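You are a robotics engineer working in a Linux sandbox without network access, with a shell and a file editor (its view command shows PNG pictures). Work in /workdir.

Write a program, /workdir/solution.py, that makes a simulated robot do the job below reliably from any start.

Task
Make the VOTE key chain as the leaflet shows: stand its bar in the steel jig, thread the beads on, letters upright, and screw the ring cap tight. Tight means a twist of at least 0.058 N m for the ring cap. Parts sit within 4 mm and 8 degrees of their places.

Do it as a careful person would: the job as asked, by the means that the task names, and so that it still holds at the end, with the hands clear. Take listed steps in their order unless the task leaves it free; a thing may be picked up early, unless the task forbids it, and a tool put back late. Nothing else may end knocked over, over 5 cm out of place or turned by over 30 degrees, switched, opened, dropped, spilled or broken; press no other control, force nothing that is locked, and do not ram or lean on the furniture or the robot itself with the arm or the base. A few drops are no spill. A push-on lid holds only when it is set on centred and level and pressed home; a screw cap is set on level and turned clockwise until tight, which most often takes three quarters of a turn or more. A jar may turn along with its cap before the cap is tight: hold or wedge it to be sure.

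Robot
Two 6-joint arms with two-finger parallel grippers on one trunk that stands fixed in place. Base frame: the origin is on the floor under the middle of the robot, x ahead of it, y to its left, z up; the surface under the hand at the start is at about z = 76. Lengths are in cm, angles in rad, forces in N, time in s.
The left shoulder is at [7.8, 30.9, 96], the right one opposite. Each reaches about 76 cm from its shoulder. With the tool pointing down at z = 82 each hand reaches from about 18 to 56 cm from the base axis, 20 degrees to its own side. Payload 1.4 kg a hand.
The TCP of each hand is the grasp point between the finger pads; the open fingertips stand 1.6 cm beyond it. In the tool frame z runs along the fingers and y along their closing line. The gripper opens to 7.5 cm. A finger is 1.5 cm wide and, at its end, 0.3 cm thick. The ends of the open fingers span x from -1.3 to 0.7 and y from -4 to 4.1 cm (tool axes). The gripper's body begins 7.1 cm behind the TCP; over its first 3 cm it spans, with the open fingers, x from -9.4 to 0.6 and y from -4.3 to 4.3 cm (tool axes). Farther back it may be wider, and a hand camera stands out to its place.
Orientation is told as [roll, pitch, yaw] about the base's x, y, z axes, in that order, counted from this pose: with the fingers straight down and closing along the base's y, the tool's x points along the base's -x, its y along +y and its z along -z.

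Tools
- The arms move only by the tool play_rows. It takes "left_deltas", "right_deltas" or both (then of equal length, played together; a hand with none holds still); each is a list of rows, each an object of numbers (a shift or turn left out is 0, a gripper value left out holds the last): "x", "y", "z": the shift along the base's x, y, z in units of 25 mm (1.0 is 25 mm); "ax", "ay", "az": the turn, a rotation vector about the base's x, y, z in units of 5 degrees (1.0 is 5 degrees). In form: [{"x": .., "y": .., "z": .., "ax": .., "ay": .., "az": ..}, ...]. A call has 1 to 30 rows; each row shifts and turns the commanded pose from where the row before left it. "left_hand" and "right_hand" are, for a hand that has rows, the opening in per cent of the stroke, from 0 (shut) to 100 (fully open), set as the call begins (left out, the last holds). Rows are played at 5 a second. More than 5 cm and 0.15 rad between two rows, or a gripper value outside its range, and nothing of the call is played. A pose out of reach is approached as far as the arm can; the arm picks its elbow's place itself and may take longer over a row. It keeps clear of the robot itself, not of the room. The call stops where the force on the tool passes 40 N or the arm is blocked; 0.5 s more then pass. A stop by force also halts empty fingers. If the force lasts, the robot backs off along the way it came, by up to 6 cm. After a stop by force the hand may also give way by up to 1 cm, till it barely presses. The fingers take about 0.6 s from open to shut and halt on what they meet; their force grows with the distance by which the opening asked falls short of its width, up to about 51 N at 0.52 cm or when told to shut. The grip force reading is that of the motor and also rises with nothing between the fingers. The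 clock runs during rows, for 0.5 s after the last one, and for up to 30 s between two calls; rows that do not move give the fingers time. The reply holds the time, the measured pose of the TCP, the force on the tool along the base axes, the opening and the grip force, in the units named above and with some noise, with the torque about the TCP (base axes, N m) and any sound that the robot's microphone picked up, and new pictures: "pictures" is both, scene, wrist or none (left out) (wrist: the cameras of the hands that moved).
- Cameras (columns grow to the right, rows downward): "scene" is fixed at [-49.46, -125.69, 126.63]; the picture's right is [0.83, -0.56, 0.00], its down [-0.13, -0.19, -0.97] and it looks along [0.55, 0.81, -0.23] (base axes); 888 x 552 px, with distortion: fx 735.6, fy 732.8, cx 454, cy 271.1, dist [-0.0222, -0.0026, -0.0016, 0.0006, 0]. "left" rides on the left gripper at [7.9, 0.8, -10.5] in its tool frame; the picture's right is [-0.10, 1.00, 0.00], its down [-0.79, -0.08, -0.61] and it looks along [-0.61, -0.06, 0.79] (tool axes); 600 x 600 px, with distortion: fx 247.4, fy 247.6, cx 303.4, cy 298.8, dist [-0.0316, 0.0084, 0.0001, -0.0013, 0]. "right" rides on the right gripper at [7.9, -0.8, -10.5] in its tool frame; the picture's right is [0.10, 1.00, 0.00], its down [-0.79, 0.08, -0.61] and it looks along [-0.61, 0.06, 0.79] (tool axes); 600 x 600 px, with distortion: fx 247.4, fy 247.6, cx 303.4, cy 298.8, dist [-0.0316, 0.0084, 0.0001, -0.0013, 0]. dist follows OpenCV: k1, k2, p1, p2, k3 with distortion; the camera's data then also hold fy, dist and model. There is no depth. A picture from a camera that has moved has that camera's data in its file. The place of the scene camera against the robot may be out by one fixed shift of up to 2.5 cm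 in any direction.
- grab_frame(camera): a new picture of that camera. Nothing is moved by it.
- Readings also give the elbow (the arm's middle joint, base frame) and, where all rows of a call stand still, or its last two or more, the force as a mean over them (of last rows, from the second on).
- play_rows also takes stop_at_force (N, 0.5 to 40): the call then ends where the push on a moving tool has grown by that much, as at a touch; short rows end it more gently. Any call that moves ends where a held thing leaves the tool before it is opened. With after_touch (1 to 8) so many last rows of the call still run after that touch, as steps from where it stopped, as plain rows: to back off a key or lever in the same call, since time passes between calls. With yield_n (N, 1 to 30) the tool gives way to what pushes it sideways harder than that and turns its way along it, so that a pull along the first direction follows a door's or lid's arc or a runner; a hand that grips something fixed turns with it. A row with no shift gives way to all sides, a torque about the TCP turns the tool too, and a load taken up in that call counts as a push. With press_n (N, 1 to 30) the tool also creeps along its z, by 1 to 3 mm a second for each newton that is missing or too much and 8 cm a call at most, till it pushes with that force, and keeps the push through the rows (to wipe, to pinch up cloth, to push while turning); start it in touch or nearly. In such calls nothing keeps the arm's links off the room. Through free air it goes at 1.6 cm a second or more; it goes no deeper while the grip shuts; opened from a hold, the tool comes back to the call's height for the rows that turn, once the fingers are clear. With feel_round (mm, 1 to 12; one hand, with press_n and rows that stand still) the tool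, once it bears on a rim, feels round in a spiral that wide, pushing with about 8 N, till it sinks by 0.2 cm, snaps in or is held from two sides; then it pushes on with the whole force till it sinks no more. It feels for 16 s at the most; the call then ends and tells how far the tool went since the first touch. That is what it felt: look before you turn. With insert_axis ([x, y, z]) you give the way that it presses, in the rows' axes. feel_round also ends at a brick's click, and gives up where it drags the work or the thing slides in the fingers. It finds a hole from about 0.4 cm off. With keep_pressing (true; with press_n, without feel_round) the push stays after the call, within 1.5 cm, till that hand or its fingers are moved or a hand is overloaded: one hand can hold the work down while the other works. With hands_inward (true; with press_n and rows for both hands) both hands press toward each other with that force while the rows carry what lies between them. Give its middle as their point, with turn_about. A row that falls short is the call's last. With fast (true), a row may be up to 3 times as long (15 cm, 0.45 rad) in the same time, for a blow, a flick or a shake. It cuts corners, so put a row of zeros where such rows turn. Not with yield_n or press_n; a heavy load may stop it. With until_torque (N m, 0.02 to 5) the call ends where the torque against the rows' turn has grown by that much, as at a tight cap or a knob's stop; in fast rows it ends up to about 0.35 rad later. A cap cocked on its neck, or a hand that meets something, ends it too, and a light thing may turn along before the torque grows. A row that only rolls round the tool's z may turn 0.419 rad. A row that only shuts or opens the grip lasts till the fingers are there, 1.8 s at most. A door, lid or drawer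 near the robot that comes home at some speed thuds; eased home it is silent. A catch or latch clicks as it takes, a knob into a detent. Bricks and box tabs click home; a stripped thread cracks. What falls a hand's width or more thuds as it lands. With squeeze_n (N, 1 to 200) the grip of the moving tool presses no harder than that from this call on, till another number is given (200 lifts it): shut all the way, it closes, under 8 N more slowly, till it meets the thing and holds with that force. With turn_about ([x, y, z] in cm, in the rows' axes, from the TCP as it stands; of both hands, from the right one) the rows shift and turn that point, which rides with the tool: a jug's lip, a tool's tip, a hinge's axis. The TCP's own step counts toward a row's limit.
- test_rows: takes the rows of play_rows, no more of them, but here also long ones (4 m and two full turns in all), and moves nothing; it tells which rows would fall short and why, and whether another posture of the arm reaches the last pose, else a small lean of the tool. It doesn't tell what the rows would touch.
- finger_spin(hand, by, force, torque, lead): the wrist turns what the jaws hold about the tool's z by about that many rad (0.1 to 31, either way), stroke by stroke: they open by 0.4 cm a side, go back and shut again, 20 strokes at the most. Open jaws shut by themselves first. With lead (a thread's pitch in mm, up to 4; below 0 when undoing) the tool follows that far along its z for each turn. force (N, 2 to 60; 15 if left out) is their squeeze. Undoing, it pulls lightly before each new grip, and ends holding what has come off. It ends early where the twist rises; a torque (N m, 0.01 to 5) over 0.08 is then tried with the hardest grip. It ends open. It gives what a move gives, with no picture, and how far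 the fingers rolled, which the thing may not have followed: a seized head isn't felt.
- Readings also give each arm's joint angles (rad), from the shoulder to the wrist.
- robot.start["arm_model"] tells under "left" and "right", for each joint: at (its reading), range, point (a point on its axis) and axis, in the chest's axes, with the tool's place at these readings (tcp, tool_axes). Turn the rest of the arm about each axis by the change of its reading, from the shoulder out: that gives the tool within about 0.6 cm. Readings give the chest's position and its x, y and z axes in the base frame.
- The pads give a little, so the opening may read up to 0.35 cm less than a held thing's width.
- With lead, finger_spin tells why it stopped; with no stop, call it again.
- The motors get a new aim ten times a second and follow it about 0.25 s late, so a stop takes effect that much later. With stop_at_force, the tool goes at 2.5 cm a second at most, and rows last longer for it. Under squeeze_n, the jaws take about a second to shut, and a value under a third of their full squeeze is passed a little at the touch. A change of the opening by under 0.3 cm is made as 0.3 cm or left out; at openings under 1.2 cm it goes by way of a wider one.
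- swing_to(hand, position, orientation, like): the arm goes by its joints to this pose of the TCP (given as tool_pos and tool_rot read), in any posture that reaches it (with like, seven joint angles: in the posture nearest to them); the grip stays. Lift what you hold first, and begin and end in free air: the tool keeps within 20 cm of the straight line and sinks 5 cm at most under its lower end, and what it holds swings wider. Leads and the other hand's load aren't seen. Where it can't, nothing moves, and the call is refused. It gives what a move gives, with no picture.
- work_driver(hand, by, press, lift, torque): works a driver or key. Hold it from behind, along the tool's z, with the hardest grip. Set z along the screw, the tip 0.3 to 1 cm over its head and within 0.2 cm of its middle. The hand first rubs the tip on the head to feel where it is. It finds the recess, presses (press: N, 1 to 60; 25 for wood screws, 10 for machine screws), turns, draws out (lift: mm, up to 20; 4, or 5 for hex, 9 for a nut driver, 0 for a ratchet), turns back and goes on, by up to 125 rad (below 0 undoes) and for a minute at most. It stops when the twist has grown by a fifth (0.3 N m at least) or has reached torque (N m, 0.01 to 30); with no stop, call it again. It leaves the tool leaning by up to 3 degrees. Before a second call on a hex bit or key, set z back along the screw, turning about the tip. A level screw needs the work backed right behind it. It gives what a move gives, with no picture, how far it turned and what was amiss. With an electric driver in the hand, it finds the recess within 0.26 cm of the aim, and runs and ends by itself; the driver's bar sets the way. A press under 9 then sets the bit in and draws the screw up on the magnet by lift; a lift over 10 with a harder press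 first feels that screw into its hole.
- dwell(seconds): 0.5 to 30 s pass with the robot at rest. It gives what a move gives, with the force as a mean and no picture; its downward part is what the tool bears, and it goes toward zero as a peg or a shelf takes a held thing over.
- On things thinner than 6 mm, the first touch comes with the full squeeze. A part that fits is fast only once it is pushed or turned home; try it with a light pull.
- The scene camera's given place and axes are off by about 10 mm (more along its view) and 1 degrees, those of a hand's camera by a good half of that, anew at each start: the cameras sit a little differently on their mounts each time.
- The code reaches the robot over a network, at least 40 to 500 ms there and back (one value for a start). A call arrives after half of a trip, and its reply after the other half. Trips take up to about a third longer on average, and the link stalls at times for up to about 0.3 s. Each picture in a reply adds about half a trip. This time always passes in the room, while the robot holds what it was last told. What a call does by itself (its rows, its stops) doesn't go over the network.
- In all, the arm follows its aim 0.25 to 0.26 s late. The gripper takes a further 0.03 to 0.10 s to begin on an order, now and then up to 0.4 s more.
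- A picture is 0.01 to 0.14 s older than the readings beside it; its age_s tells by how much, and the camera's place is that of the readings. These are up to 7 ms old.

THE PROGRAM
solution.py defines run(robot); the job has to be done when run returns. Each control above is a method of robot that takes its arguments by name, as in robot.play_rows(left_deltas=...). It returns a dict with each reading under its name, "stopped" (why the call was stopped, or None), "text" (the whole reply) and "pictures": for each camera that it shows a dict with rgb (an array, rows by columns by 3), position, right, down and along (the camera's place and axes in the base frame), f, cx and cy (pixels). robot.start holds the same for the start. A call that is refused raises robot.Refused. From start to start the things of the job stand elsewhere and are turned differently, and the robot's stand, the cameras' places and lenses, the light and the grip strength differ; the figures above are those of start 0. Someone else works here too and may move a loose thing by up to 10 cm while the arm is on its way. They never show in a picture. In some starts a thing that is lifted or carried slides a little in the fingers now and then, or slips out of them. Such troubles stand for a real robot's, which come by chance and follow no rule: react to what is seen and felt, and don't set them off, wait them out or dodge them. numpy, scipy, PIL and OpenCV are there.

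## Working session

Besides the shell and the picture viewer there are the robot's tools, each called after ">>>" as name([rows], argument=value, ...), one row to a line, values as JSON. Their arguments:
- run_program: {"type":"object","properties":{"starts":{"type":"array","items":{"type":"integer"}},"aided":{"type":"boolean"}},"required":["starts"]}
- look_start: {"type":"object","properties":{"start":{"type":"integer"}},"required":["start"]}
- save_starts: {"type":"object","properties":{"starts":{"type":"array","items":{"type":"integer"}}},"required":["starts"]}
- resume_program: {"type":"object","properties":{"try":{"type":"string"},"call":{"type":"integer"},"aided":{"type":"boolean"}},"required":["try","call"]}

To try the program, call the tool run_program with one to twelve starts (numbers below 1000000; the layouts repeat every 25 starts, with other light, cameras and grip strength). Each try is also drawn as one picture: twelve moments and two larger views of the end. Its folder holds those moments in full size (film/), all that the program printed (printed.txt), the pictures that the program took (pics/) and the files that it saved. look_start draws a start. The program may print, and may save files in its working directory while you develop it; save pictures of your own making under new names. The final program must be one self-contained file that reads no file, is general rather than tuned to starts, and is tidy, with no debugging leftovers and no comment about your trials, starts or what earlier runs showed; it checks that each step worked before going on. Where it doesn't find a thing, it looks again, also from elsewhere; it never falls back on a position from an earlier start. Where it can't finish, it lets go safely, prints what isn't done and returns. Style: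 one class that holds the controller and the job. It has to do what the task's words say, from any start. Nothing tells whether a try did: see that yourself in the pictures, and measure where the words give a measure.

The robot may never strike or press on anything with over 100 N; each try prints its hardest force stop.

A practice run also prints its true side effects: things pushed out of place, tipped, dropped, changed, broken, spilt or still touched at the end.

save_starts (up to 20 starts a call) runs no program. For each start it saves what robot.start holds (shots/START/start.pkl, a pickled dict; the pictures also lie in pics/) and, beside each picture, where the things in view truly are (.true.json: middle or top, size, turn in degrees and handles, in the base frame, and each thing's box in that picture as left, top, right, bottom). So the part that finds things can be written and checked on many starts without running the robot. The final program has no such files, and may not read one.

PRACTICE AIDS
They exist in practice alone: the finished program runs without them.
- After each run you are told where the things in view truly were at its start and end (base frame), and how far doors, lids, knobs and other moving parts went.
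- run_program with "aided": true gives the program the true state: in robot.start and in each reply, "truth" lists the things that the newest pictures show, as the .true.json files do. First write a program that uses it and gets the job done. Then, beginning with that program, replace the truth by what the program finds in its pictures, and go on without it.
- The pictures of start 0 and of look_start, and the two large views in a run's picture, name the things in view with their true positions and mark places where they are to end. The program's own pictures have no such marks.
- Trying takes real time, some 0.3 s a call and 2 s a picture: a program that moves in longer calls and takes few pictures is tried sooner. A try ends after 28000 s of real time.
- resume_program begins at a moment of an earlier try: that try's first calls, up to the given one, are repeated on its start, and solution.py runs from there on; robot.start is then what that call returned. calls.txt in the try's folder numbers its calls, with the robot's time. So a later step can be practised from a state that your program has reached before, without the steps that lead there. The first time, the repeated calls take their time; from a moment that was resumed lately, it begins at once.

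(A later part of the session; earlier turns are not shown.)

>>> run_program(starts=[15,17,22,23,24,13], aided=true)

```text
start 15: the program ran to its end; ended at 1363 s after 704 calls; force stops 0; side effects: none; picture: runs/033_start15/film.png
truly, at the start (base frame, cm): beading jig middle [50.7, -27.9, 77.1], turned -81.0 degrees; key chain bar middle [53.6, -13.8, 83.2], turned -90.0 degrees; round bead middle [55.4, -2.6, 77.5], turned 110.0 degrees; gold e bead middle [51.0, 0.1, 77.6], turned -68.0 degrees; red t bead middle [52.5, 10.0, 76.8], turned -87.0 degrees; silver o bead middle [57.1, 9.3, 76.8], turned -179.0 degrees; blue v bead middle [44.7, 0.5, 76.8], turned 80.0 degrees; round bead middle [48.3, -17.9, 76.7], turned -70.0 degrees; ring cap middle [45.5, -9.1, 76.9], turned 78.0 degrees; bead board middle [51.0, -4.0, 77.0], turned -90.0 degrees; key chain leaflet middle [66.0, -15.0, 90.5], turned -90.0 degrees
truly, at the end (base frame, cm): beading jig middle [50.7, -27.9, 77.1], turned -81.0 degrees; key chain bar middle [50.7, -27.9, 83.2], turned -81.0 degrees; round bead middle [50.7, -27.9, 88.1], turned 134.0 degrees; gold e bead middle [50.7, -27.9, 81.4], turned 99.0 degrees; red t bead middle [50.7, -27.9, 83.1], turned -81.0 degrees; silver o bead middle [50.7, -27.9, 84.8], turned -172.0 degrees; blue v bead middle [50.7, -27.9, 86.5], turned 98.0 degrees; round bead middle [50.8, -27.9, 79.9], turned -119.0 degrees; ring cap middle [50.7, -27.9, 90.9], turned 80.0 degrees; stir stick middle [53.4, 48.2, 76.1], turned -94.0 degrees; stir stick middle [56.6, 49.0, 76.1], turned -89.0 degrees; stir stick middle [59.8, 48.2, 76.1], turned -92.0 degrees; stir stick middle [63.0, 49.0, 76.1], turned -87.0 degrees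; key chain leaflet middle [66.0, -15.0, 90.5], turned -90.0 degrees
truly, parts that move: kitchen scale tare button slides from 0 (shut) to 2 (open) mm: -0 at the start, -0 to -0 on the way, -0 at the end; letter mould left edge turns from 0 (shut) to 80 (open) degrees: 0 at the start, 0 to 0 on the way, 0 at the end; charm mould right edge turns from 0 (shut) to 80 (open) degrees: -0 at the start, -0 to -0 on the way, -0 at the end
Trouble: the E is not to be seen in its place.
mounted 8 tight True
calls 704 t 1363 cpu 280

start 17: the program ran to its end; ended at 1273 s after 607 calls; force stops 0; side effects: none; picture: runs/033_start17/film.png
truly, at the start (base frame, cm): beading jig middle [53.1, -19.7, 77.1], turned -2.0 degrees; key chain bar middle [52.8, -5.1, 83.2], turned -87.0 degrees; round bead middle [56.8, 14.7, 76.7], turned -2.0 degrees; gold e bead middle [52.4, 1.7, 77.6], turned -99.0 degrees; red t bead middle [46.6, 14.2, 77.6], turned -82.0 degrees; silver o bead middle [56.4, 19.1, 76.8], turned -125.0 degrees; blue v bead middle [47.1, 10.5, 77.6], turned 141.0 degrees; round bead middle [41.8, 1.8, 76.7], turned -54.0 degrees; ring cap middle [48.3, -7.3, 77.3], turned 89.0 degrees; bead board middle [49.7, 4.6, 77.0], turned -87.0 degrees; key chain leaflet middle [66.0, -5.0, 90.5], turned -90.0 degrees; stir stick middle [53.4, 58.2, 76.1], turned -94.0 degrees; stir stick middle [56.6, 59.0, 76.1], turned -89.0 degrees; stir stick middle [59.8, 58.2, 76.1], turned -92.0 degrees
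truly, at the end (base frame, cm): beading jig middle [53.1, -19.7, 77.1], turned -2.0 degrees; key chain bar middle [53.1, -19.7, 83.2], turned -91.0 degrees; round bead middle [53.1, -19.7, 79.9], turned -13.0 degrees; gold e bead middle [53.2, -19.7, 81.4], turned -93.0 degrees; red t bead middle [53.1, -19.7, 83.1], turned 1.0 degrees; silver o bead middle [53.1, -19.7, 84.8], turned -180.0 degrees; blue v bead middle [53.1, -19.7, 86.5], turned -180.0 degrees; round bead middle [53.1, -19.7, 88.1], turned 34.0 degrees; ring cap middle [53.1, -19.7, 90.9], turned 109.0 degrees; stir stick middle [53.4, 58.2, 76.1], turned -94.0 degrees; stir stick middle [56.6, 59.0, 76.1], turned -89.0 degrees; stir stick middle [59.8, 58.2, 76.1], turned -92.0 degrees; stir stick middle [63.0, 59.0, 76.1], turned -87.0 degrees; silver key clip middle [50.5, -76.1, 76.2], turned -90.0 degrees
truly, parts that move: kitchen scale tare button slides from 0 (shut) to 2 (open) mm: -0 at the start, -0 to -0 on the way, -0 at the end; charm mould right edge turns from 0 (shut) to 80 (open) degrees: -0 at the start, -0 to -0 on the way, -0 at the end; letter mould left edge turns from 0 (shut) to 80 (open) degrees: 0 at the start, 0 to 0 on the way, 0 at the end; charm mould left edge turns from 0 (shut) to 80 (open) degrees: 0 at the start, 0 to 0 on the way, 0 at the end; letter mould right edge turns from 0 (shut) to 80 (open) degrees: 0 at the start, 0 to 0 on the way, 0 at the end
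/workdir/dev/wrap.py:106: RuntimeWarning: invalid value encountered in arccos
  return '%s%s y%s t%s err%s dyaw%.0f tilt%.0f'%(n,np.array(t['centre']),t.get('yaw'),t.get('tilt'),np.round((mid(n,T)-apply(j.G,t['centre']))*10,1),np.degrees(wrap(heading(T[:3,0])-heading(j.G[:3,0])-rad(t.get('yaw') or 0),np.pi/2)),np.degrees(np.arccos(min(1,T[2,2]))))
mounted 8 tight True
calls 607 t 1273 cpu 327

start 22: the program ran to its end; ended at 1136 s after 561 calls; force stops 0; side effects: none; picture: runs/033_start22/film.png
truly, at the start (base frame, cm): beading jig middle [50.0, -24.3, 77.1], turned 140.0 degrees; key chain bar middle [53.6, -8.8, 83.2], turned -90.0 degrees; round bead middle [57.1, -4.7, 76.8], turned -52.0 degrees; gold e bead middle [52.3, 8.0, 77.6], turned 35.0 degrees; red t bead middle [48.4, 10.8, 77.6], turned -85.0 degrees; silver o bead middle [58.0, 8.4, 76.8], turned 75.0 degrees; blue v bead middle [44.6, -1.9, 76.8], turned -11.0 degrees; round bead middle [49.4, 14.7, 76.7], turned -132.0 degrees; ring cap middle [52.4, -3.7, 77.3], turned -153.0 degrees; stir stick middle [53.4, 53.2, 76.1], turned -94.0 degrees; stir stick middle [56.6, 54.0, 76.1], turned -89.0 degrees; bead board middle [51.0, 1.0, 77.0], turned -90.0 degrees; stir stick middle [59.8, 53.2, 76.1], turned -92.0 degrees; key chain leaflet middle [66.0, -10.0, 90.5], turned -90.0 degrees; stir stick middle [63.0, 54.0, 76.1], turned -87.0 degrees
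truly, at the end (base frame, cm): beading jig middle [50.0, -24.3, 77.1], turned 140.0 degrees; key chain bar middle [50.0, -24.3, 83.2], turned -132.0 degrees; round bead middle [50.0, -24.2, 88.1], turned 40.0 degrees; gold e bead middle [50.0, -24.3, 81.4], turned 49.0 degrees; red t bead middle [50.0, -24.3, 83.1], turned -41.0 degrees; silver o bead middle [50.0, -24.3, 84.8], turned -41.0 degrees; blue v bead middle [50.0, -24.3, 86.5], turned 49.0 degrees; round bead middle [50.0, -24.3, 79.9], turned -173.0 degrees; ring cap middle [50.0, -24.3, 90.9], turned 99.0 degrees; stir stick middle [53.4, 53.2, 76.1], turned -94.0 degrees; stir stick middle [56.6, 54.0, 76.1], turned -89.0 degrees; stir stick middle [59.8, 53.2, 76.1], turned -92.0 degrees; stir stick middle [63.0, 54.0, 76.1], turned -87.0 degrees
truly, parts that move: kitchen scale tare button slides from 0 (shut) to 2 (open) mm: -0 at the start, -0 to -0 on the way, -0 at the end; charm mould right edge turns from 0 (shut) to 80 (open) degrees: -0 at the start, -0 to -0 on the way, -0 at the end; letter mould left edge turns from 0 (shut) to 80 (open) degrees: 0 at the start, 0 to 0 on the way, 0 at the end; letter mould right edge turns from 0 (shut) to 80 (open) degrees: 0 at the start, 0 to 0 on the way, 0 at the end
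mounted 8 tight True
calls 561 t 1136 cpu 248

start 23: the program ran to its end; ended at 1309 s after 620 calls; force stops 0; side effects: none; picture: runs/033_start23/film.png
truly, at the start (base frame, cm): beading jig middle [48.7, -14.9, 77.1], turned -13.0 degrees; key chain bar middle [53.6, 1.2, 83.2], turned -90.0 degrees; round bead middle [50.9, 24.5, 76.7], turned 111.0 degrees; gold e bead middle [53.7, 11.3, 77.6], turned -150.0 degrees; red t bead middle [48.4, 20.8, 77.6], turned -85.0 degrees; silver o bead middle [56.6, 24.9, 76.8], turned -112.0 degrees; blue v bead middle [48.4, 14.4, 77.6], turned -96.0 degrees; round bead middle [44.5, -2.4, 76.7], turned -66.0 degrees; ring cap middle [44.4, 21.0, 76.5], turned 7.0 degrees; bead board middle [51.0, 11.0, 77.0], turned -90.0 degrees; key chain leaflet middle [65.1, -1.9, 90.5], turned -89.0 degrees; silver key clip middle [50.5, -71.1, 76.2], turned -90.0 degrees; kitchen scale tare button middle [70.9, 31.5, 77.9], slid to -0.0 (shut 0.0, open 0.2); brass key clip middle [49.5, -75.6, 76.2], turned -90.0 degrees
truly, at the end (base frame, cm): beading jig middle [48.7, -14.9, 77.1], turned -13.0 degrees; key chain bar middle [48.7, -14.9, 83.2], turned -103.0 degrees; round bead middle [48.7, -14.9, 88.1], turned 19.0 degrees; gold e bead middle [48.7, -14.9, 81.4], turned -101.0 degrees; red t bead middle [48.7, -14.9, 83.1], turned -11.0 degrees; silver o bead middle [48.7, -14.9, 84.8], turned 168.0 degrees; blue v bead middle [48.7, -14.9, 86.5], turned -103.0 degrees; round bead middle [48.7, -14.9, 79.9], turned 6.0 degrees; ring cap middle [48.7, -14.9, 90.9], turned 4.0 degrees; stir stick middle [53.4, 63.2, 76.1], turned -94.0 degrees; stir stick middle [56.6, 64.0, 76.1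], turned -89.0 degrees; silver key clip middle [50.5, -71.1, 76.2], turned -90.0 degrees; stir stick middle [59.8, 63.2, 76.1], turned -92.0 degrees; bead board middle [51.1, 11.0, 77.0], turned -90.0 degrees; brass key clip middle [49.5, -75.6, 76.2], turned -90.0 degrees; stir stick middle [63.0, 64.0, 76.1], turned -87.0 degrees
truly, parts that move: kitchen scale tare button slides from 0 (shut) to 2 (open) mm: -0 at the start, -0 to -0 on the way, -0 at the end; charm mould right edge turns from 0 (shut) to 80 (open) degrees: -0 at the start, -0 to -0 on the way, -0 at the end; letter mould left edge turns from 0 (shut) to 80 (open) degrees: 0 at the start, 0 to 0 on the way, 0 at the end
mounted 8 tight True
calls 620 t 1309 cpu 286

start 24: the program ran to its end; ended at 1233 s after 604 calls; force stops 0; side effects: none; picture: runs/033_start24/film.png
truly, at the start (base frame, cm): beading jig middle [49.6, -20.5, 77.1], turned 109.0 degrees; key chain bar middle [53.6, -8.8, 83.2], turned -90.0 degrees; round bead middle [44.9, 8.8, 76.7], turned -56.0 degrees; gold e bead middle [44.9, -5.0, 76.8], turned -164.0 degrees; red t bead middle [44.5, 13.9, 76.8], turned 141.0 degrees; silver o bead middle [54.0, 15.8, 76.8], turned 96.0 degrees; blue v bead middle [44.7, -0.5, 76.8], turned -128.0 degrees; round bead middle [48.2, -10.5, 77.5], turned 60.0 degrees; ring cap middle [54.0, -3.6, 77.4], turned -179.0 degrees; stir stick middle [53.4, 53.2, 76.1], turned -94.0 degrees; bead board middle [51.0, 1.0, 77.0], turned -90.0 degrees; stir stick middle [56.6, 54.0, 76.1], turned -89.0 degrees; key chain leaflet middle [66.0, -10.0, 90.5], turned -90.0 degrees; stir stick middle [59.8, 53.2, 76.1], turned -92.0 degrees; stir stick middle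 [63.0, 54.0, 76.1], turned -87.0 degrees
truly, at the end (base frame, cm): beading jig middle [49.6, -20.5, 77.1], turned 109.0 degrees; key chain bar middle [49.6, -20.5, 83.2], turned -73.0 degrees; round bead middle [49.6, -20.5, 79.9], turned -32.0 degrees; gold e bead middle [49.7, -20.6, 81.4], turned -162.0 degrees; red t bead middle [49.7, -20.6, 83.1], turned 108.0 degrees; silver o bead middle [49.7, -20.6, 84.8], turned 107.0 degrees; blue v bead middle [49.7, -20.6, 86.5], turned -73.0 degrees; round bead middle [49.6, -20.6, 88.1], turned 86.0 degrees; ring cap middle [49.6, -20.5, 90.9], turned 152.0 degrees; stir stick middle [53.4, 53.2, 76.1], turned -94.0 degrees; stir stick middle [56.6, 54.0, 76.1], turned -89.0 degrees; stir stick middle [59.8, 53.2, 76.1], turned -92.0 degrees; stir stick middle [63.0, 54.0, 76.1], turned -87.0 degrees
truly, parts that move: kitchen scale tare button slides from 0 (shut) to 2 (open) mm: -0 at the start, -0 to -0 on the way, -0 at the end; charm mould right edge turns from 0 (shut) to 80 (open) degrees: -0 at the start, -0 to -0 on the way, -0 at the end; letter mould left edge turns from 0 (shut) to 80 (open) degrees: 0 at the start, 0 to 0 on the way, 0 at the end
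Trouble: the first round could not be taken where it was.
mounted 8 tight True
calls 604 t 1233 cpu 301

start 13: the program ran to its end; ended at 1066 s after 554 calls; force stops 0; side effects: none; picture: runs/033_start13/film.png
truly, at the start (base frame, cm): beading jig middle [46.9, -8.8, 77.1], turned 106.0 degrees; key chain bar middle [48.6, 6.2, 83.2], turned -90.0 degrees; round bead middle [40.1, 29.9, 76.7], turned 147.0 degrees; gold e bead middle [39.6, 2.2, 76.8], turned 39.0 degrees; red t bead middle [39.6, 20.7, 76.8], turned -6.0 degrees; silver o bead middle [52.1, 29.7, 76.8], turned -145.0 degrees; blue v bead middle [43.3, 22.6, 77.6], turned -127.0 degrees; round bead middle [46.8, 24.4, 77.5], turned 169.0 degrees; ring cap middle [50.9, 12.7, 77.0], turned -60.0 degrees; bead board middle [46.0, 16.0, 77.0], turned -90.0 degrees; key chain leaflet middle [61.0, 5.0, 90.5], turned -90.0 degrees; kitchen scale tare button middle [65.9, 36.5, 77.9], slid to -0.0 (shut 0.0, open 0.2)
truly, at the end (base frame, cm): beading jig middle [46.9, -8.8, 77.1], turned 106.0 degrees; key chain bar middle [46.9, -8.8, 83.2], turned -76.0 degrees; round bead middle [46.9, -8.8, 88.1], turned 133.0 degrees; gold e bead middle [46.9, -8.8, 81.4], turned 104.0 degrees; red t bead middle [46.9, -8.8, 83.1], turned 14.0 degrees; silver o bead middle [46.9, -8.8, 84.8], turned 15.0 degrees; blue v bead middle [46.9, -8.8, 86.5], turned -76.0 degrees; round bead middle [46.9, -8.8, 79.9], turned 164.0 degrees; ring cap middle [46.9, -8.8, 90.9], turned -26.0 degrees; silver key clip middle [45.5, -66.1, 76.2], turned -90.0 degrees; brass key clip middle [44.5, -70.6, 76.2], turned -90.0 degrees; bead board middle [46.1, 16.0, 77.0], turned -90.0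 degrees; art brush middle [64.5, -54.0, 76.5], turned -88.0 degrees; kitchen scale tare button middle [65.9, 36.5, 77.9], slid to -0.0 (shut 0.0, open 0.2); sanding block middle [60.0, -68.5, 77.5], turned 0.0 degrees; coaster mould middle [70.0, -33.5, 76.8], turned -90.0 degrees
truly, parts that move: kitchen scale tare button slides from 0 (shut) to 2 (open) mm: -0 at the start, -0 to -0 on the way, -0 at the end; letter mould left edge turns from 0 (shut) to 80 (open) degrees: 0 at the start, 0 to 0 on the way, 0 at the end; charm mould right edge turns from 0 (shut) to 80 (open) degrees: -0 at the start, -0 to -0 on the way, -0 at the end; letter mould right edge turns from 0 (shut) to 80 (open) degrees: 0 at the start, 0 to 0 on the way, 0 at the end; charm mould left edge turns from 0 (shut) to 80 (open) degrees: 0 at the start, 0 to 0 on the way, 0 at the end
mounted 8 tight True
calls 554 t 1066 cpu 204
```

```bash
cd /workdir; for s in 15 17 22 23 24 13; do echo == $s; grep -a '!!' runs/033_start$s/log.txt; grep -a -c turn_cube runs/033_start$s/log.txt; done; sed -n 1440,1750p dev/main.py
```

```text
== 15
 167  351.8 c138.2    !! RuntimeError('the E is not to be seen in its place') @ thread>leave
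0
== 17
1
== 22
0
== 23
2
== 24
  88  226.9 c117.3    !! RuntimeError('the first round could not be taken where it was') @ thread>fetch>pick>take_hold
0
== 13
0
        along = sorted((apply(self.board, (x, y, 0.0)) for x, y in ((-9, -4), (-5, 3), (0, -4), (5, 3), (11, -2))),
                       key=lambda place: place[1])
        for place in along[::-1]:
            views += self.inspect(place, 2, ("left",), reach=15.0, slope=rad(50))
        self.park("left")
        for place in along[2::-1] + [jig]:
            views += self.inspect(place, 2, ("right",), reach=15.0, slope=rad(50))
        return views + self.inspect(jig + 9 * UP, 3, ("right",), reach=15.0, slope=rad(20), apart=1.0)

    def survey(self):
        """Looks the whole bench over; the same pictures calibrate the arms."""
        known = [body_of(name, T) for name, T in self.parts.items() if name in ORDER[self.placed:] and not self.is_held(name)]
        self.high, self.views, self.pairs = self.scan(), [], []
        self.take_in(self.high, (20, 12, 8, 5, 3, 2, 1.5, 1, 0.7, 0.5, 0.5, 0.5))
        self.map_bench()
        self.take_in(self.close_views(), (6, 4, 3, 2, 1.5, 1, 0.7, 0.5, 0.5))
        self.map_bench()
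        name = ORDER[len(self.mounted)]
        if self.placed > len(self.mounted) and not self.check_seated(name, []):
            self.placed -= 1
            del self.parts[name]
        doubtful = self.look_for(known, [self.high, self.views])
        if name not in self.parts:
            self.check_seated(name, [], 0.33)
        if self.missing():
            board, views = apply(inv(self.edge), self.board[:3, 3]), []
            for side in (22, 14, 6, -2, -10, -20, -30):
                views += self.inspect(apply(self.edge, board + (0.0, side, 0.0)), 3, reach=19.0)
            doubtful += self.look_for([], [views])
        for find in best_first(doubtful):
            self.enter(find, 0.19)

    # ------------------------------------------------------------ finding the parts

    def missing(self):
        return [name for name in ORDER if name not in self.parts]

    def is_vacant(self, place):
        boxes = self.obstacles()
        return clearance(place[None], 0.0, boxes[3:5] + boxes[5 + len(PEGS):]) > 0.35

    def recognise(self, kinds, views, place):
        """The find that fits the views best at a place; it counts for less where the fingers have shut in vain."""
        finds, doubt = [], 0.04 * sum(norm(place - miss) < 1.2 for miss in self.misses)
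        for kind in kinds:
            if all(find.score < 0.5 for find in finds):
                T, score = search(kind, views, place)
                finds.append(Record(kind=kind, T=T, place=place, score=score - doubt - 0.06 * (kind == "round")))
        return best_first(finds)[0]

    def enter(self, find, least):
        """Takes a find for a missing part if it is at least that good; tells whether it did."""
        names = [name for name in self.missing() if name.endswith(find.kind)]
        if not names or find.score < least or not self.is_vacant(body_of(find.kind, find.T)):
            return False
        self.parts[names[0]] = squared_up(find.kind, find.T)
        return True

    def identify(self, views, places, least, names=ORDER):
        """Enters the missing parts that the views show at these places; gives the finds left in doubt."""
        doubtful = []
        for place in places:
            wanted, boxes = {name.split()[-1] for name in names if name not in self.parts}, self.obstacles()
            if wanted and self.is_vacant(place):
                open_views = [view for view in views if not is_hidden(place, place - view.T[:3, 3], boxes)]
                seen = max(views_of(open_views, place, 6), views_of(views, place, 3), key=len)
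                if len(seen) > 1 and (kinds := [kind for kind in kinds_for(colour_at(seen, place)) if kind in wanted]):
                    find = self.recognise(kinds, seen, place)
                    doubtful += [] if self.enter(find, least) else [find]
        return doubtful

    def look_for(self, places, batches):
        """Searches these places and then the bench in batches of views, looks closer where in doubt, and gives what stays so."""
        doubtful, tried = self.identify(batches[-1], places, 0.42), list(places)
        areas = [(self.tiles(), (0.0, BOARD[2]), 20), (self.tiles(self.parts["jig"][:3, 3], 1.3 * TILE), (JIG[2],), 3)]
        for views in batches:
            if self.missing():
                places = [T[:3, 3] for tiles, heights, count in areas
                          for T in sweep(lump_model, views, tiles, [np.eye(3)], heights, 0.2, 1.0)[:count]]
                places = [place for place in places if all(norm(place - other) > 0.5 for other in tried)]
                tried += places
                doubtful += self.identify(batches[-1], places, 0.42)
        for find in [find for find in best_first(doubtful) if find.score > 0.18 and self.is_vacant(find.place)][:6]:
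            if self.missing() and self.is_vacant(find.place):
                doubtful += self.identify(self.inspect(find.place, 3), [find.place], 0.35)
        return doubtful

    def find_again(self, name):
        """Looks at a part that was put down, since it may have settled another way."""
        place, kind = body_of(name, self.parts[name]), name.split()[-1]
        views = self.inspect(place, 3)
        del self.parts[name]
        if len(views) > 1:
            T = search(kind, views, place)[0]
            find = self.recognise([kind], aligned(model_of(name), views, T), body_of(name, T))
            self.enter(find, {"cube": 0.35, "round": 0.18}.get(kind_of(name), 0.26))

    def confirm(self, name, hand, within=0.5):
        """Sets a hand's pose right against a resting part; False where its camera doesn't show that part there."""
        model = functools.partial(bar_model, BLOCK[2]) if name == "bar" else model_of(name)
        shift = misplacement(self.snap(hand), Record(model=model, T=self.parts[name], point=np.zeros(3)), within, within)
        if shift is not None:
            self.bias[hand] = self.bias[hand] + shift
        return shift is not None

    # ------------------------------------------------------------ planning

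    def effort(self, hand, T, opening, boxes, rise):
        """How awkward it is for a hand to come down onto T from that far over it; None where it can't."""
        slack = self.slack(hand, T)
        if slack < 0.04 or (slack := min(slack, self.slack(hand, shifted(T, rise * UP)))) < 0.04:
            return None
        centres, radii = hand_balls(hand, T, opening)
        if (floor := clearance(centres, radii, boxes[:2])) < -0.2 or (gap := clearance(centres, radii, boxes[2:], 2.0)) < -0.1:
            return None
        low = clearance(centres + 0.5 * UP, radii, boxes[:2])
        grazing = 40 * (max(0.02 - floor, 0.0) + max(0.1 - gap, 0.0))
        pitch = np.arctan2(-T[2, 0], -T[2, 2])
        posture = min(1.5 * (pitch - 0.4) ** 2, 2.0) + 4 * T[2, 1] ** 2
        return 0.08 / slack + 0.25 / max(gap, 0.1) + 0.3 / max(low, 0.1) + grazing + posture

    def outlook(self, hand, T):
        """How badly both cameras could watch a small part meet the bar's tip, with the hand that holds it at T."""
        sight = -T[:3, :3] @ self.eye(hand)[:3, 3]
        away = abs(wrap(-SIDE[hand] * heading(sight) - rad(65)))
        return 4 * np.clip(away - rad(40), 0.0, 1.0) + 4 * (T[2, 0] > 0.5) if dip(sight) < rad(44) else np.inf

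    def holds_at(self, name, T, keys, boxes, rise, plain=True, known=None, watched=False):
        """For each of these pairs of hand and kind of hold, the cost and the grasp that take or leave a part at T best."""
        found, known = {}, {} if known is None else known
        for option in grasps_for(kind_of(name)):
            up = T[2, :3] @ option.T[:3, :3]
            if up[2] > 0.2 or abs(up[1]) > 0.6 or (plain and option.opening < option.width + 0.9):
                continue
            for key in keys.intersection(itertools.product(HANDS, [option.key])):
                tool = shifted(T @ option.T, 0.3 * UP * (plain and option.key[0] == "rim"))
                extra = option.cost + 4.0 * self.setbacks[name, key] + (self.outlook(key[0], tool) if watched else 0.0)
                if found.get(key, (1e3,))[0] < extra + 2.0:
                    continue
                mark = (key[0], option.opening, (tool[:3].round(2) + 0.0).tobytes())
                if mark not in known:
                    known[mark] = self.effort(key[0], tool, option.opening, boxes, rise)
                if known[mark] is not None and known[mark] + extra < found.get(key, (np.inf,))[0]:
                    found[key] = (known[mark] + extra, option)
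        return found

    def spots(self, name):
        """Free places to put a part down: handy for the right hand, for the left, for both, and near the part."""
        reach = norm(corners_of(name), axis=1).max() if name in ("bar", "cap") else 0.0
        places = [np.r_[x, y, TABLE] for x, y, room in self.bare if room >= 2.5 + 0.4 * reach]
        places += [apply(self.board, (x, 0.0, 0.0)) for x in (-6.0, -3.0, 0.2, 3.4, 6.6, 9.8) if reach < 6]
        boxes = self.obstacles([name])
        boxes = boxes[2:5] + boxes[5 + len(PEGS):]
        gaps = np.array([min(clearance(place[None] + UP, 0.0, boxes), 7.0) for place in places])
        places, gaps = np.array(places)[gaps > 2.6 + 0.4 * reach], gaps[gaps > 2.6 + 0.4 * reach]
        far = {hand: np.abs(norm(places[:, :2] - shoulder(hand)[:2], axis=1) - 35) for hand in HANDS}
        near = norm(places - self.parts[name][:3, 3], axis=1)
        costs = (far["right"] + 0.1 * near, far["left"] + 0.3 * near, np.maximum(*far.values()), far["right"] + near)
        return [places[k] for k in {int(np.argmin(cost - 1.5 * gaps + 4 * self.whim(name, len(gaps)))) for cost in costs}]

    def whim(self, name, count=None):
        """A random cost that makes the choices differ after troubles with a part."""
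        return self.random.uniform(0.0, 1.5 * min(self.setbacks[name], 3), count)

    def plan(self, name, goals, top, keys):
        """The next move that brings a part down from the height top to a goal (pose, cost) in one of these holds.

        It names a hand, its grasp, where to take the part and whether that is the goal or a rest on the way.
        """
        boxes, onward, known = self.obstacles([name]), {}, {}
        for T, extra in goals:
            holds = self.holds_at(name, T, keys, boxes, top - T[2, 3], watched=top > TABLE + BAR_LENGTH)
            for key, (cost, option) in holds.items():
                if (cost := cost + extra + self.whim(name)) < onward.get(key, (np.inf,))[0]:
                    onward[key] = (cost, T, option, True)
        first = {(hand, load.grasp.key): (0.0, load.grasp) for hand, load in self.load.items() if load is not None}
        first = first or self.holds_at(name, self.parts[name], holds_of(name), boxes, hover_for(name), False)

        def best(holds):
            return min([(cost + onward[key][0], key) for key, (cost, _) in holds.items() if key in onward],
                       default=(np.inf, None))

        for useful, enough in ((set(first) | set(onward), 7.5), (holds_of(name), 18.0)):
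            if best(first)[0] < enough:
                break
            rests = [shifted(T, spot) for spot in self.spots(name) for T in rests_for(kind_of(name))]
            rests = [(T, self.holds_at(name, T, useful, boxes, hover_for(name), True, known)) for T in rests]
            for T, holds in rests * 3:
                rest_cost = best(holds)[0] + 3.0
                for key, (cost, option) in holds.items():
                    if cost + rest_cost < onward.get(key, (np.inf,))[0]:
                        onward[key] = (cost + rest_cost, T, option, False)
        key = best(first)[1]
        if key is None:
            raise RuntimeError("no way to take the %s" % name)
        (_, T, there, final), here = onward[key], first[key][1]
        return Record(key=key, grasp=here, to=pose(T[:3, :3] @ there.T[:3, :3] @ here.T[:3, :3].T, T[:3, 3]), final=final)

    # ------------------------------------------------------------ taking and leaving parts

    def holds(self, hand):
        """Whether the fingers stand as wide as their load is."""
        width = self.load[hand].grasp.width
        return max(width - 0.45, 0.3 * width) < self.width(hand) < width + 0.3

    def held_pose(self, hand):
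        return self.tool(hand) @ self.load[hand].T

    def carrying(self, hand, T):
        """The tool's pose that has the held part at T."""
        return T @ inv(self.load[hand].T)

    def see_load(self, hand, strict=True):
        """Corrects the held part's place in the hand, where it may have slid, by a new view; gives that view."""
        load, held, view = self.load[hand], self.held_pose(hand), self.snap(hand)
        right, down, _ = sight_axes(view, apply(held, load.grasp.point))
        shift, score = track(model_of(load.name), view, held, np.array([0.25 * right, 0.8 * down]), 0.05)
        if not self.holds(hand) or (strict and score < 0.18):
            raise RuntimeError("the %s isn't in the fingers as it should be" % load.name)
        self.parts[load.name] = shifted(held, shift * (score >= 0.18))
        load.T = inv(self.tool(hand)) @ self.parts[load.name]
        return view

    def close_in(self, name, hand, goal):
        """Comes down round a part under the eye of the hand's camera; False where it is gone or something is in the way."""
        if not self.confirm(name, hand, 0.7):
            return False
        self.slide(hand, shifted(goal, 2.0 * UP), step=0.7)
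        if not self.confirm(name, hand):
            return False
        for again in (False, True, True):
            self.lower(hand, goal, 0.6 if again else 1.6, 0.4, again)
            self.confirm(name, hand, 0.25)
            off = between(self.tool(hand), goal)[3:]
            if norm(off) > 0.7 or (norm(off * [1.0, 1.0, 0.6]) < 0.16 and abs(off @ goal[:3, 1]) < 0.09):
                break
        return norm(off * [1.0, 1.0, 0.7]) < 0.4

    def take_hold(self, name, hand, option, hover, squeeze):
        """Goes to that height over a part, comes down and shuts the fingers on it."""
        # For a hold on the cap with their very tips, the fingers have to go right down to what it lies on.
        by_tips = name == "cap" and apply(inv(option.T), option.point)[2] > 1.3
        goal = shifted(self.parts[name] @ option.T, -0.12 * by_tips * UP)
        self.travel(hand, shifted(goal, hover * UP), option.opening)
        if self.close_in(name, hand, goal):
            self.grip(hand, 0.0, squeeze_n=TOUCH)
            self.grip(hand, 0.0, squeeze_n=squeeze)
            T = pose(option.T[:3, :3].T, (inv(self.tool(hand)) @ self.parts[name])[:3, 3])
            self.load[hand] = Record(name=name, grasp=option, seated=False, T=shifted(T, [0.0, -apply(T, option.point)[1], 0.0]))
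            if self.holds(hand):
                return
            self.load[hand] = None
            self.misses.append(body_of(name, self.parts[name]))
            self.grip(hand, max(option.opening, self.width(hand) + 0.6))
        self.slide(hand, shifted(goal, hover * UP))
        raise RuntimeError("the %s could not be taken where it was" % name)

    def pick(self, name, hand, option):
        self.take_hold(name, hand, option, hover_for(name), LIGHT if option.key[0] == "rim" else SQUEEZE)
        self.slide(hand, shifted(self.tool(hand), 3.0 * UP))
        self.see_load(hand)

    def let_go(self, hand, T):
        """Opens the fingers, leaving their load at T, and draws them off."""
        load, width = self.load[hand], max(self.load[hand].grasp.width, self.width(hand))
        self.parts[load.name], self.load[hand] = T, None
        if "ring" in load.grasp.key[0]:
            self.grip(hand, load.grasp.opening)
            over = shifted(self.tool(hand), RING_HOVER * UP)
            inward = unit((shoulder(hand) - over[:3, 3]) * [1, 1, 0])
            self.slide(hand, shifted(over, 0.7 * inward * (self.slack(hand, over) < 0.06)))
        else:
            self.grip(hand, width + min(load.grasp.opening - load.grasp.width, 0.9))
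            self.withdraw(hand)

    def put_down(self, hand, T):
        """Lowers the held part to T, or as near as the fingertips let it come, and lets go."""
        self.travel(hand, shifted(self.carrying(hand, T), 3.0 * UP))
        self.slide(hand, shifted(self.carrying(hand, T), 1.5 * UP))
        self.see_load(hand, False)
        floor = clearance(*hand_balls(hand, self.carrying(hand, T), self.width(hand)), self.obstacles()[:2], 0.0)
        self.lower(hand, shifted(self.carrying(hand, T), -floor * UP), 1.2)
        self.let_go(hand, T)

    def set_aside(self, hand):
        load = self.load[hand]
        rests = [shifted(T, spot) for spot in self.spots(load.name) for T in rests_for(kind_of(load.name))]
        goals = [(shifted(T, rise * UP), 10 * rise) for T in rests for rise in (0.0, 0.4, 0.8)]
        self.put_down(hand, self.plan(load.name, goals, TABLE + 5.0, {(hand, load.grasp.key)}).to)

    def fetch(self, name, goals, top, hands=HANDS[:1]):
        """Gets a part into a hand, held so that it can come down onto one of the goals; tells the hand and the goal."""
        for _ in range(6):
            if name not in self.parts:
                raise RuntimeError("the %s is not to be found" % name)
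            self.attempt = (name, None)
            step = self.plan(name, goals, top, holds_of(name, hands, ("holes", "rim")))
            hand, self.attempt = step.key[0], (name, step.key)
            if self.load[hand] is None:
                self.pick(name, hand, step.grasp)
            if step.final:
                return hand, step.to
            self.put_down(hand, step.to)
            self.find_again(name)
        raise RuntimeError("the %s could not be turned the right way" % name)

    # ------------------------------------------------------------ working at the jig

    def post_observer(self, hand, target, working):
        """Stands the other hand where it sees target slantwise from beyond this one's fingers, clear of these poses."""
        def dislike(sight):
```

```bash
cd /workdir; sed -n 1750,2030p dev/main.py
```

```text
        def dislike(sight):
            return 2.5 * abs(abs(wrap(heading(sight) - own)) - rad(128)) + 0.8 * abs(dip(sight) - rad(20))

        own = heading(target - (working[0] @ self.eye(hand))[:3, 3])
        balls = [thinned(*self.balls(hand, T, 3.0)) for T in working]
        T = self.viewpoint(OTHER[hand], target, 15.0, dislike, tuple(map(np.concatenate, zip(*balls))))[1]
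        way = None if T is None else self.route(OTHER[hand], T, self.width(OTHER[hand]))
        if way is None:
            self.park(OTHER[hand])
        else:
            self.move({OTHER[hand]: self.joint_path(OTHER[hand], way)})
        return way is not None

    def mark_shift(self, view, hand, mark, *within):
        """The shift that makes a view show a mark in its place, past the load of this hand, or None."""
        return misplacement(masked(view, apply(self.held_pose(hand), corners_of(self.load[hand].name))), mark, *within)

    def sight_load(self, hand, mark, watched):
        """Finds out where the held part truly is against a mark: by the hand's own camera, and how far off by the other."""
        own, load, other = self.see_load(hand), self.load[hand], OTHER[hand]
        self.bias[other] = np.zeros(3)
        across = self.mark_shift(side := self.snap(other), hand, mark, 0.9, 0.3) if watched else None
        if (shift := self.mark_shift(own, hand, mark, 0.6, 0.6, 0.19 if across is None else 0.08)) is None:
            raise RuntimeError("the jig is no longer where it was")
        self.bias[hand] = self.bias[hand] + shift
        if across is not None:
            self.bias[other], held = across, self.held_pose(hand)
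            away = sight_axes(own, apply(held, load.grasp.point))[2]
            right, down, _ = sight_axes(self.located(side), apply(held, load.grasp.point))
            shift, score = track(model_of(load.name), side, held, np.array([0.7 * away, 0.4 * down]), 0.04)
            if score > 0.31 and abs(away @ right) > 0.3:
                self.bias[hand] = self.bias[hand] + away * (shift @ right) / (away @ right)

    def pushes_aside(self, hand, mark, watched):
        """Whether the held bead has pushed the bar aside, as a round one does that misses it."""
        for eye in [hand] + [OTHER[hand]] * watched:
            shift = self.mark_shift(view := self.snap(eye), hand, mark, 1.2, 0.3)
            if shift is not None and abs(shift @ sight_axes(view, apply(mark.T, mark.point))[0]) > 0.32:
                return True
        return False

    def feed(self, hand, mouth, end, mark, push, least, within):
        """Lines the held part up over mouth, its pose where it meets its mate, and gets it in by least or more."""
        name, over = self.load[hand].name, shifted(mouth, APPROACH * UP)
        self.travel(hand, self.carrying(hand, over))
        sight = apply(mark.T, mark.point) - (self.carrying(hand, mouth) @ self.eye(hand))[:3, 3]
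        gap = np.clip(0.45 + 0.9 * np.tan(dip(sight)), 0.7, 0.7 if name == "bar" else 1.3)
        working = [self.carrying(hand, T) for T in (mouth, over, end)]
        watched = self.post_observer(hand, apply(mark.T, mark.point) + UP, working)
        # The hand's own camera can't tell near from far, so later tries aim a little short and a little beyond.
        for beyond in (0.0, 0.0, -2.2, 2.2):
            aside = beyond * within * unit(sight * [1, 1, 0])
            standing = shifted(mouth, aside + gap * UP)
            self.slide(hand, self.carrying(hand, over), self.carrying(hand, standing), step=0.4)
            for _ in range(4):
                self.sight_load(hand, mark, watched)
                off = between(self.held_pose(hand), standing)
                if norm(off[3:5]) < within and abs(off[5]) < 0.35 and norm(off[:3]) < rad(2):
                    break
                self.lower(hand, self.carrying(hand, standing))
            self.lower(hand, self.carrying(hand, shifted(mouth, aside - push * UP)), push + gap - 0.1, 0.2)
            sunk = self.held_pose(hand)[2, 3] < mouth[2, 3] - least
            if sunk and not (kind_of(name) == "round" and self.pushes_aside(hand, mark, watched)):
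                self.placed, self.load[hand].seated = len(self.mounted) + 1, True
                return watched
        self.slide(hand, self.carrying(hand, over))
        raise RuntimeError("the %s won't go into place" % name)

    def seat(self, name, T):
        """The pose of a part in its place on the jig, turned about the bar as it is at T."""
        R = rz(heading(T[:3, 0])) @ CUBE_SIDES[int(T[2, 2] < 0)]
        if name == "bar":
            jig = self.parts["jig"]
            R = rz(-wrap(heading(T[:3, 0]) - heading(jig[:3, 0]), np.pi / 2)) @ R
            return pose(R, apply(jig, -SOCKET_DEPTH * UP))
        depth = min(PITCH * self.turned / (2 * np.pi), THREAD) * (name == "cap")
        return pose(R, apply(self.parts["bar"], (seat_height(name) - depth) * UP))

    def leave(self, hand, watched):
        """Lets the held part go into its seat and checks that it is there."""
        name = self.load[hand].name
        self.let_go(hand, self.seat(name, self.held_pose(hand)))
        if not self.check_seated(name, [self.snap(eye) for eye in [hand] + [OTHER[hand]] * watched]):
            raise RuntimeError("the %s is not to be seen in its place" % name)

    def check_seated(self, name, views, least=0.25):
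        """Counts a part as mounted if these views, or else new ones, show it in its seat, and notes its turn there."""
        seat = self.seat(name, self.parts.get(name, self.parts["jig"]))
        model = functools.partial(bar_model, SOCKET_DEPTH) if name == "bar" else model_of(name)
        turns = {"cube": np.arange(-30, 46, 15), "cap": np.arange(-75, 91, 15)}.get(kind_of(name), [0])
        for look in range(2):
            if look or len(views) < 2:
                views = self.inspect(seat[:3, 3] + 2.0 * UP * (name == "bar"), 3, reach=14.0, slope=rad(30), apart=1.0)
            if len(views) > 1:
                options = best_of(model, views, seat[:3, 3], [seat[:3, :3] @ rz(rad(turn)) for turn in turns],
                                  grid_of(0.15, 0.15), 0.12, 2, reach=14.0 if name == "bar" else 5.0)
                T, score = best_fit(model, views, options, sway=(0.01, 0.01, 0.12, 0.12, 0.12, 0.15), trust=0.03)
                if score > least and norm(T[:3, 3] - seat[:3, 3]) < 0.5:
                    self.parts[name] = self.seat(name, T)
                    self.placed = ORDER.index(name) + 1
                    self.mounted = ORDER[:self.placed]
                    return True
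        return False

    def bar_tip(self):
        """The bar's tip as a mark to line parts up with."""
        bar, near = self.parts["bar"], [name for name in self.mounted[1:] if seat_height(name) > BAR_LENGTH - 5.0]
        beads = [(model_of(name), inv(bar) @ self.parts[name]) for name in near]
        covered = max([BAR_LENGTH - 5.0] + [seat_height(name) + half_height(name) for name in near])
        return Record(model=functools.partial(stack_model, beads, covered), T=bar, point=BAR_LENGTH * UP)

    # ------------------------------------------------------------ the steps of the job

    def stand_bar(self):
        jig = self.parts["jig"]
        goals = [(jig @ pose(rz(yaw), -SOCKET_DEPTH * UP), 0.0) for yaw in YAWS[::6]]
        hand, end = self.fetch("bar", goals, jig[2, 3] + APPROACH)
        socket = Record(model=jig_model, T=jig, point=np.zeros(3))
        watched = self.feed(hand, shifted(end, SOCKET_DEPTH * UP), end, socket, SOCKET_DEPTH, SOCKET_DEPTH - 0.5, 0.07)
        self.leave(hand, watched)

    def thread(self, name):
        """Leads a bead down the bar, letter upright and square with the jig, as far as the hand has room."""
        bar, lowest, mouth = self.parts["bar"], seat_height(name) + 0.25, BAR_LENGTH + half_height(name)
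        sides = CUBE_SIDES[:1] if name in ("V", "T", "E") else CUBE_SIDES[:2]
        turns = [rz(yaw + AHEAD) @ side for side in sides for yaw in (YAWS[::6] if name in LETTERS else YAWS)]
        drops = [drop for drop in (0.0, 1.5, 3.0) if drop == 0 or lowest + drop < mouth - 4.0]
        goals = [(bar @ pose(R, (lowest + drop) * UP), drop * (1.0 if name in LETTERS else 0.6)) for R in turns for drop in drops]
        hand, end = self.fetch(name, goals, bar[2, 3] + mouth + APPROACH)
        watched = self.feed(hand, pose(end[:3, :3], apply(bar, mouth * UP)), end, self.bar_tip(), 1.1, 0.6, 0.14)
        self.play({hand: self.line_path(hand, [self.carrying(hand, end)], 0.4)}, stop_at_force=20.0)
        self.leave(hand, watched)

    def turn_cube(self, name, by):
        """Turns the topmost cube about the bar; False where the hand can't get at it."""
        T, boxes = self.parts[name], self.obstacles([name])
        turned = pose(rz(by) @ T[:3, :3], T[:3, 3])
        holds = self.holds_at(name, T, holds_of(name, ["right"]), boxes, HOVER)
        for _, option in sorted(holds.values(), key=lambda hold: hold[0])[:4]:
            if (self.effort("right", turned @ option.T, option.opening, boxes, HOVER) is not None
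                    and self.try_travel("right", shifted(T @ option.T, HOVER * UP), option.opening)):
                self.take_hold(name, "right", option, HOVER, SQUEEZE)
                self.mounted, self.load["right"].seated = self.mounted[:-1], True
                self.slide("right", self.carrying("right", shifted(turned, 0.1 * UP)))
                self.leave("right", False)
                return True
        return False

    def square_up(self, name):
        """Turns the topmost cube square with the jig, for as long as new views show it askew."""
        while self.looks_left[name]:
            self.looks_left[name] -= 1
            T = self.parts[name]
            turn = turn_seen(model_of(name), self.inspect(T[:3, 3], 3, slope=rad(50), apart=1.0), T)
            self.parts[name] = pose(rz(turn) @ T[:3, :3], T[:3, 3])
            skew = wrap(heading(T[:3, 0]) + turn - heading(self.parts["jig"][:3, 0]) - AHEAD, np.pi / 2)
            if abs(skew) < rad(3.4) or not self.turn_cube(name, -skew):
                self.looks_left[name] = 0

    def set_cap(self):
        """Sets the cap on the bar's tip, where it rests by itself."""
        bar, self.turned = self.parts["bar"], 0.0
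        goals = [(bar @ pose(rz(yaw), (BAR_LENGTH - 0.35) * UP), 0.0) for yaw in YAWS]
        hand, end = self.fetch("cap", goals, bar[2, 3] + BAR_LENGTH + APPROACH, HANDS)
        mouth = pose(end[:3, :3], apply(bar, BAR_LENGTH * UP))
        self.leave(hand, self.feed(hand, mouth, end, self.bar_tip(), CAP_MOUTH + 0.15, 0.25, 0.09))

    def longest_stroke(self):
        """The grasp on the ring from which the right hand turns the cap best, and by how many degrees."""
        cap, boxes, found = self.parts["cap"], self.obstacles(["cap"]), []
        for option in grasps_for("cap"):
            if "ring" in option.key[0] and (cost := self.effort("right", cap @ option.T, option.opening, boxes, RING_HOVER)):
                def reaches(turn):
                    T = cap @ pose(rz(-rad(turn))) @ option.T
                    return (min(self.slack("right", T), self.slack("right", shifted(T, RING_HOVER * UP))) > 0.03
                            and self.room("right", T, option.opening, boxes) > 0.8)

                most = 180 if option.key[0] == "ring flat" else 90
                arc = max(itertools.takewhile(reaches, range(0, most + 1, 10)), default=0)
                found.append((arc - 5 * cost + 0.2 * most, arc, option))
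        _, arc, option = max(found, key=lambda stroke: stroke[0] if stroke[1] >= 20 else -np.inf, default=(0, 0, None))
        if arc < 20:
            raise RuntimeError("the cap can't be turned where the jig stands")
        return option, arc

    def twist(self, cap, start, end):
        """Turns the held cap clockwise from start to end degrees beyond that pose; tells where the torque stopped it."""
        stops = [self.carrying("right", cap @ pose(rz(-rad(turn)), -0.2 * UP)) for turn in np.arange(end, start + 3, -6)[::-1]]
        why = self.play({"right": self.line_path("right", stops, 0.5)}, until_torque=TWIST)
        if why and "torque" not in why:
            raise RuntimeError("a turn was cut short: %s" % why)
        return np.degrees(wrap(-heading((inv(cap) @ self.held_pose("right"))[:3, 0]) - np.pi / 2)) + 90 if why else None

    def screw_cap(self):
        """Screws the cap down stroke by stroke until it refuses to turn on; early in the thread it has to do so thrice."""
        self.park("left")
        refusals = 0
        for _ in range(40):
            option, arc = self.longest_stroke()
            cap = self.parts["cap"]
            self.attempt = ("cap", ("right", option.key))
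            self.take_hold("cap", "right", option, RING_HOVER, FIRM)
            self.load["right"].T, self.load["right"].seated = inv(option.T), True
            stop = self.twist(cap, 0, arc)
            if stop is not None and stop < arc - 30:
                again = self.twist(cap, stop, arc)
                refusals += again is not None and again < stop + 25
                stop = again
            turn, refusals = (rad(arc), 0) if stop is None else (rad(stop), refusals)
            self.turned += turn
            self.tight = refusals >= (1 if PITCH * self.turned / (2 * np.pi) > 0.75 * THREAD else 3)
            self.let_go("right", self.seat("cap", cap @ pose(rz(-turn))))
            if self.tight:
                return
        raise RuntimeError("the cap doesn't get tight")

    # ------------------------------------------------------------ the whole job

    def work(self):
        self.survey()
        for hand, load in self.load.items():
            if load is not None and self.setbacks[load.name] % 2 == 0 and self.tried(lambda: self.set_aside(hand)):
                self.find_again(load.name)
        for name in ORDER[len(self.mounted):]:
            if self.mounted and self.mounted[-1] in LETTERS:
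                self.square_up(self.mounted[-1])
            if name == "bar":
                self.stand_bar()
            elif name == "cap":
                self.set_cap()
            else:
                self.thread(name)
        self.screw_cap()

    def recover(self):
        """After a trouble, lets go of what is on the jig or lost, and gets both hands into free air."""
        self.setbacks.update([self.attempt, self.attempt[0]])
        self.attempt, self.mounted = (None, None), self.mounted[:len(ORDER) - 1]
        for hand, load in self.load.items():
            if load is not None and load.seated:
                self.let_go(hand, self.seat(load.name, self.held_pose(hand)))
            elif load is not None and not self.holds(hand):
                self.load[hand] = None
                del self.parts[load.name]
        for hand in HANDS * (self.leaflet is not None):
            if self.room(hand, self.tool(hand), self.width(hand), self.obstacles()) < 1.5:
                self.withdraw(hand)

    def stand_clear(self):
        for hand in HANDS * (self.leaflet is not None):
            if self.load[hand] is not None:
                self.set_aside(hand)
            self.park(hand)

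    def tried(self, step):
        """Whether a step ran to its end."""
        try:
            step()
        except (RuntimeError, self.robot.Refused) as trouble:
            print("Trouble: %s." % trouble)
            return False
        return True

    def run(self):
        for _ in range(12):
            if self.tried(self.work):
                break
            self.tried(self.recover)
        self.tried(self.stand_clear)
        left = ["put on the " + name for name in ORDER[len(self.mounted):]] + ["tighten the cap"] * (not self.tight)
        print("Not done: %s." % ", ".join(left) if left else "The key chain is made and its cap is tight.")


def run(robot):
    KeyChainJob(robot).run()
```

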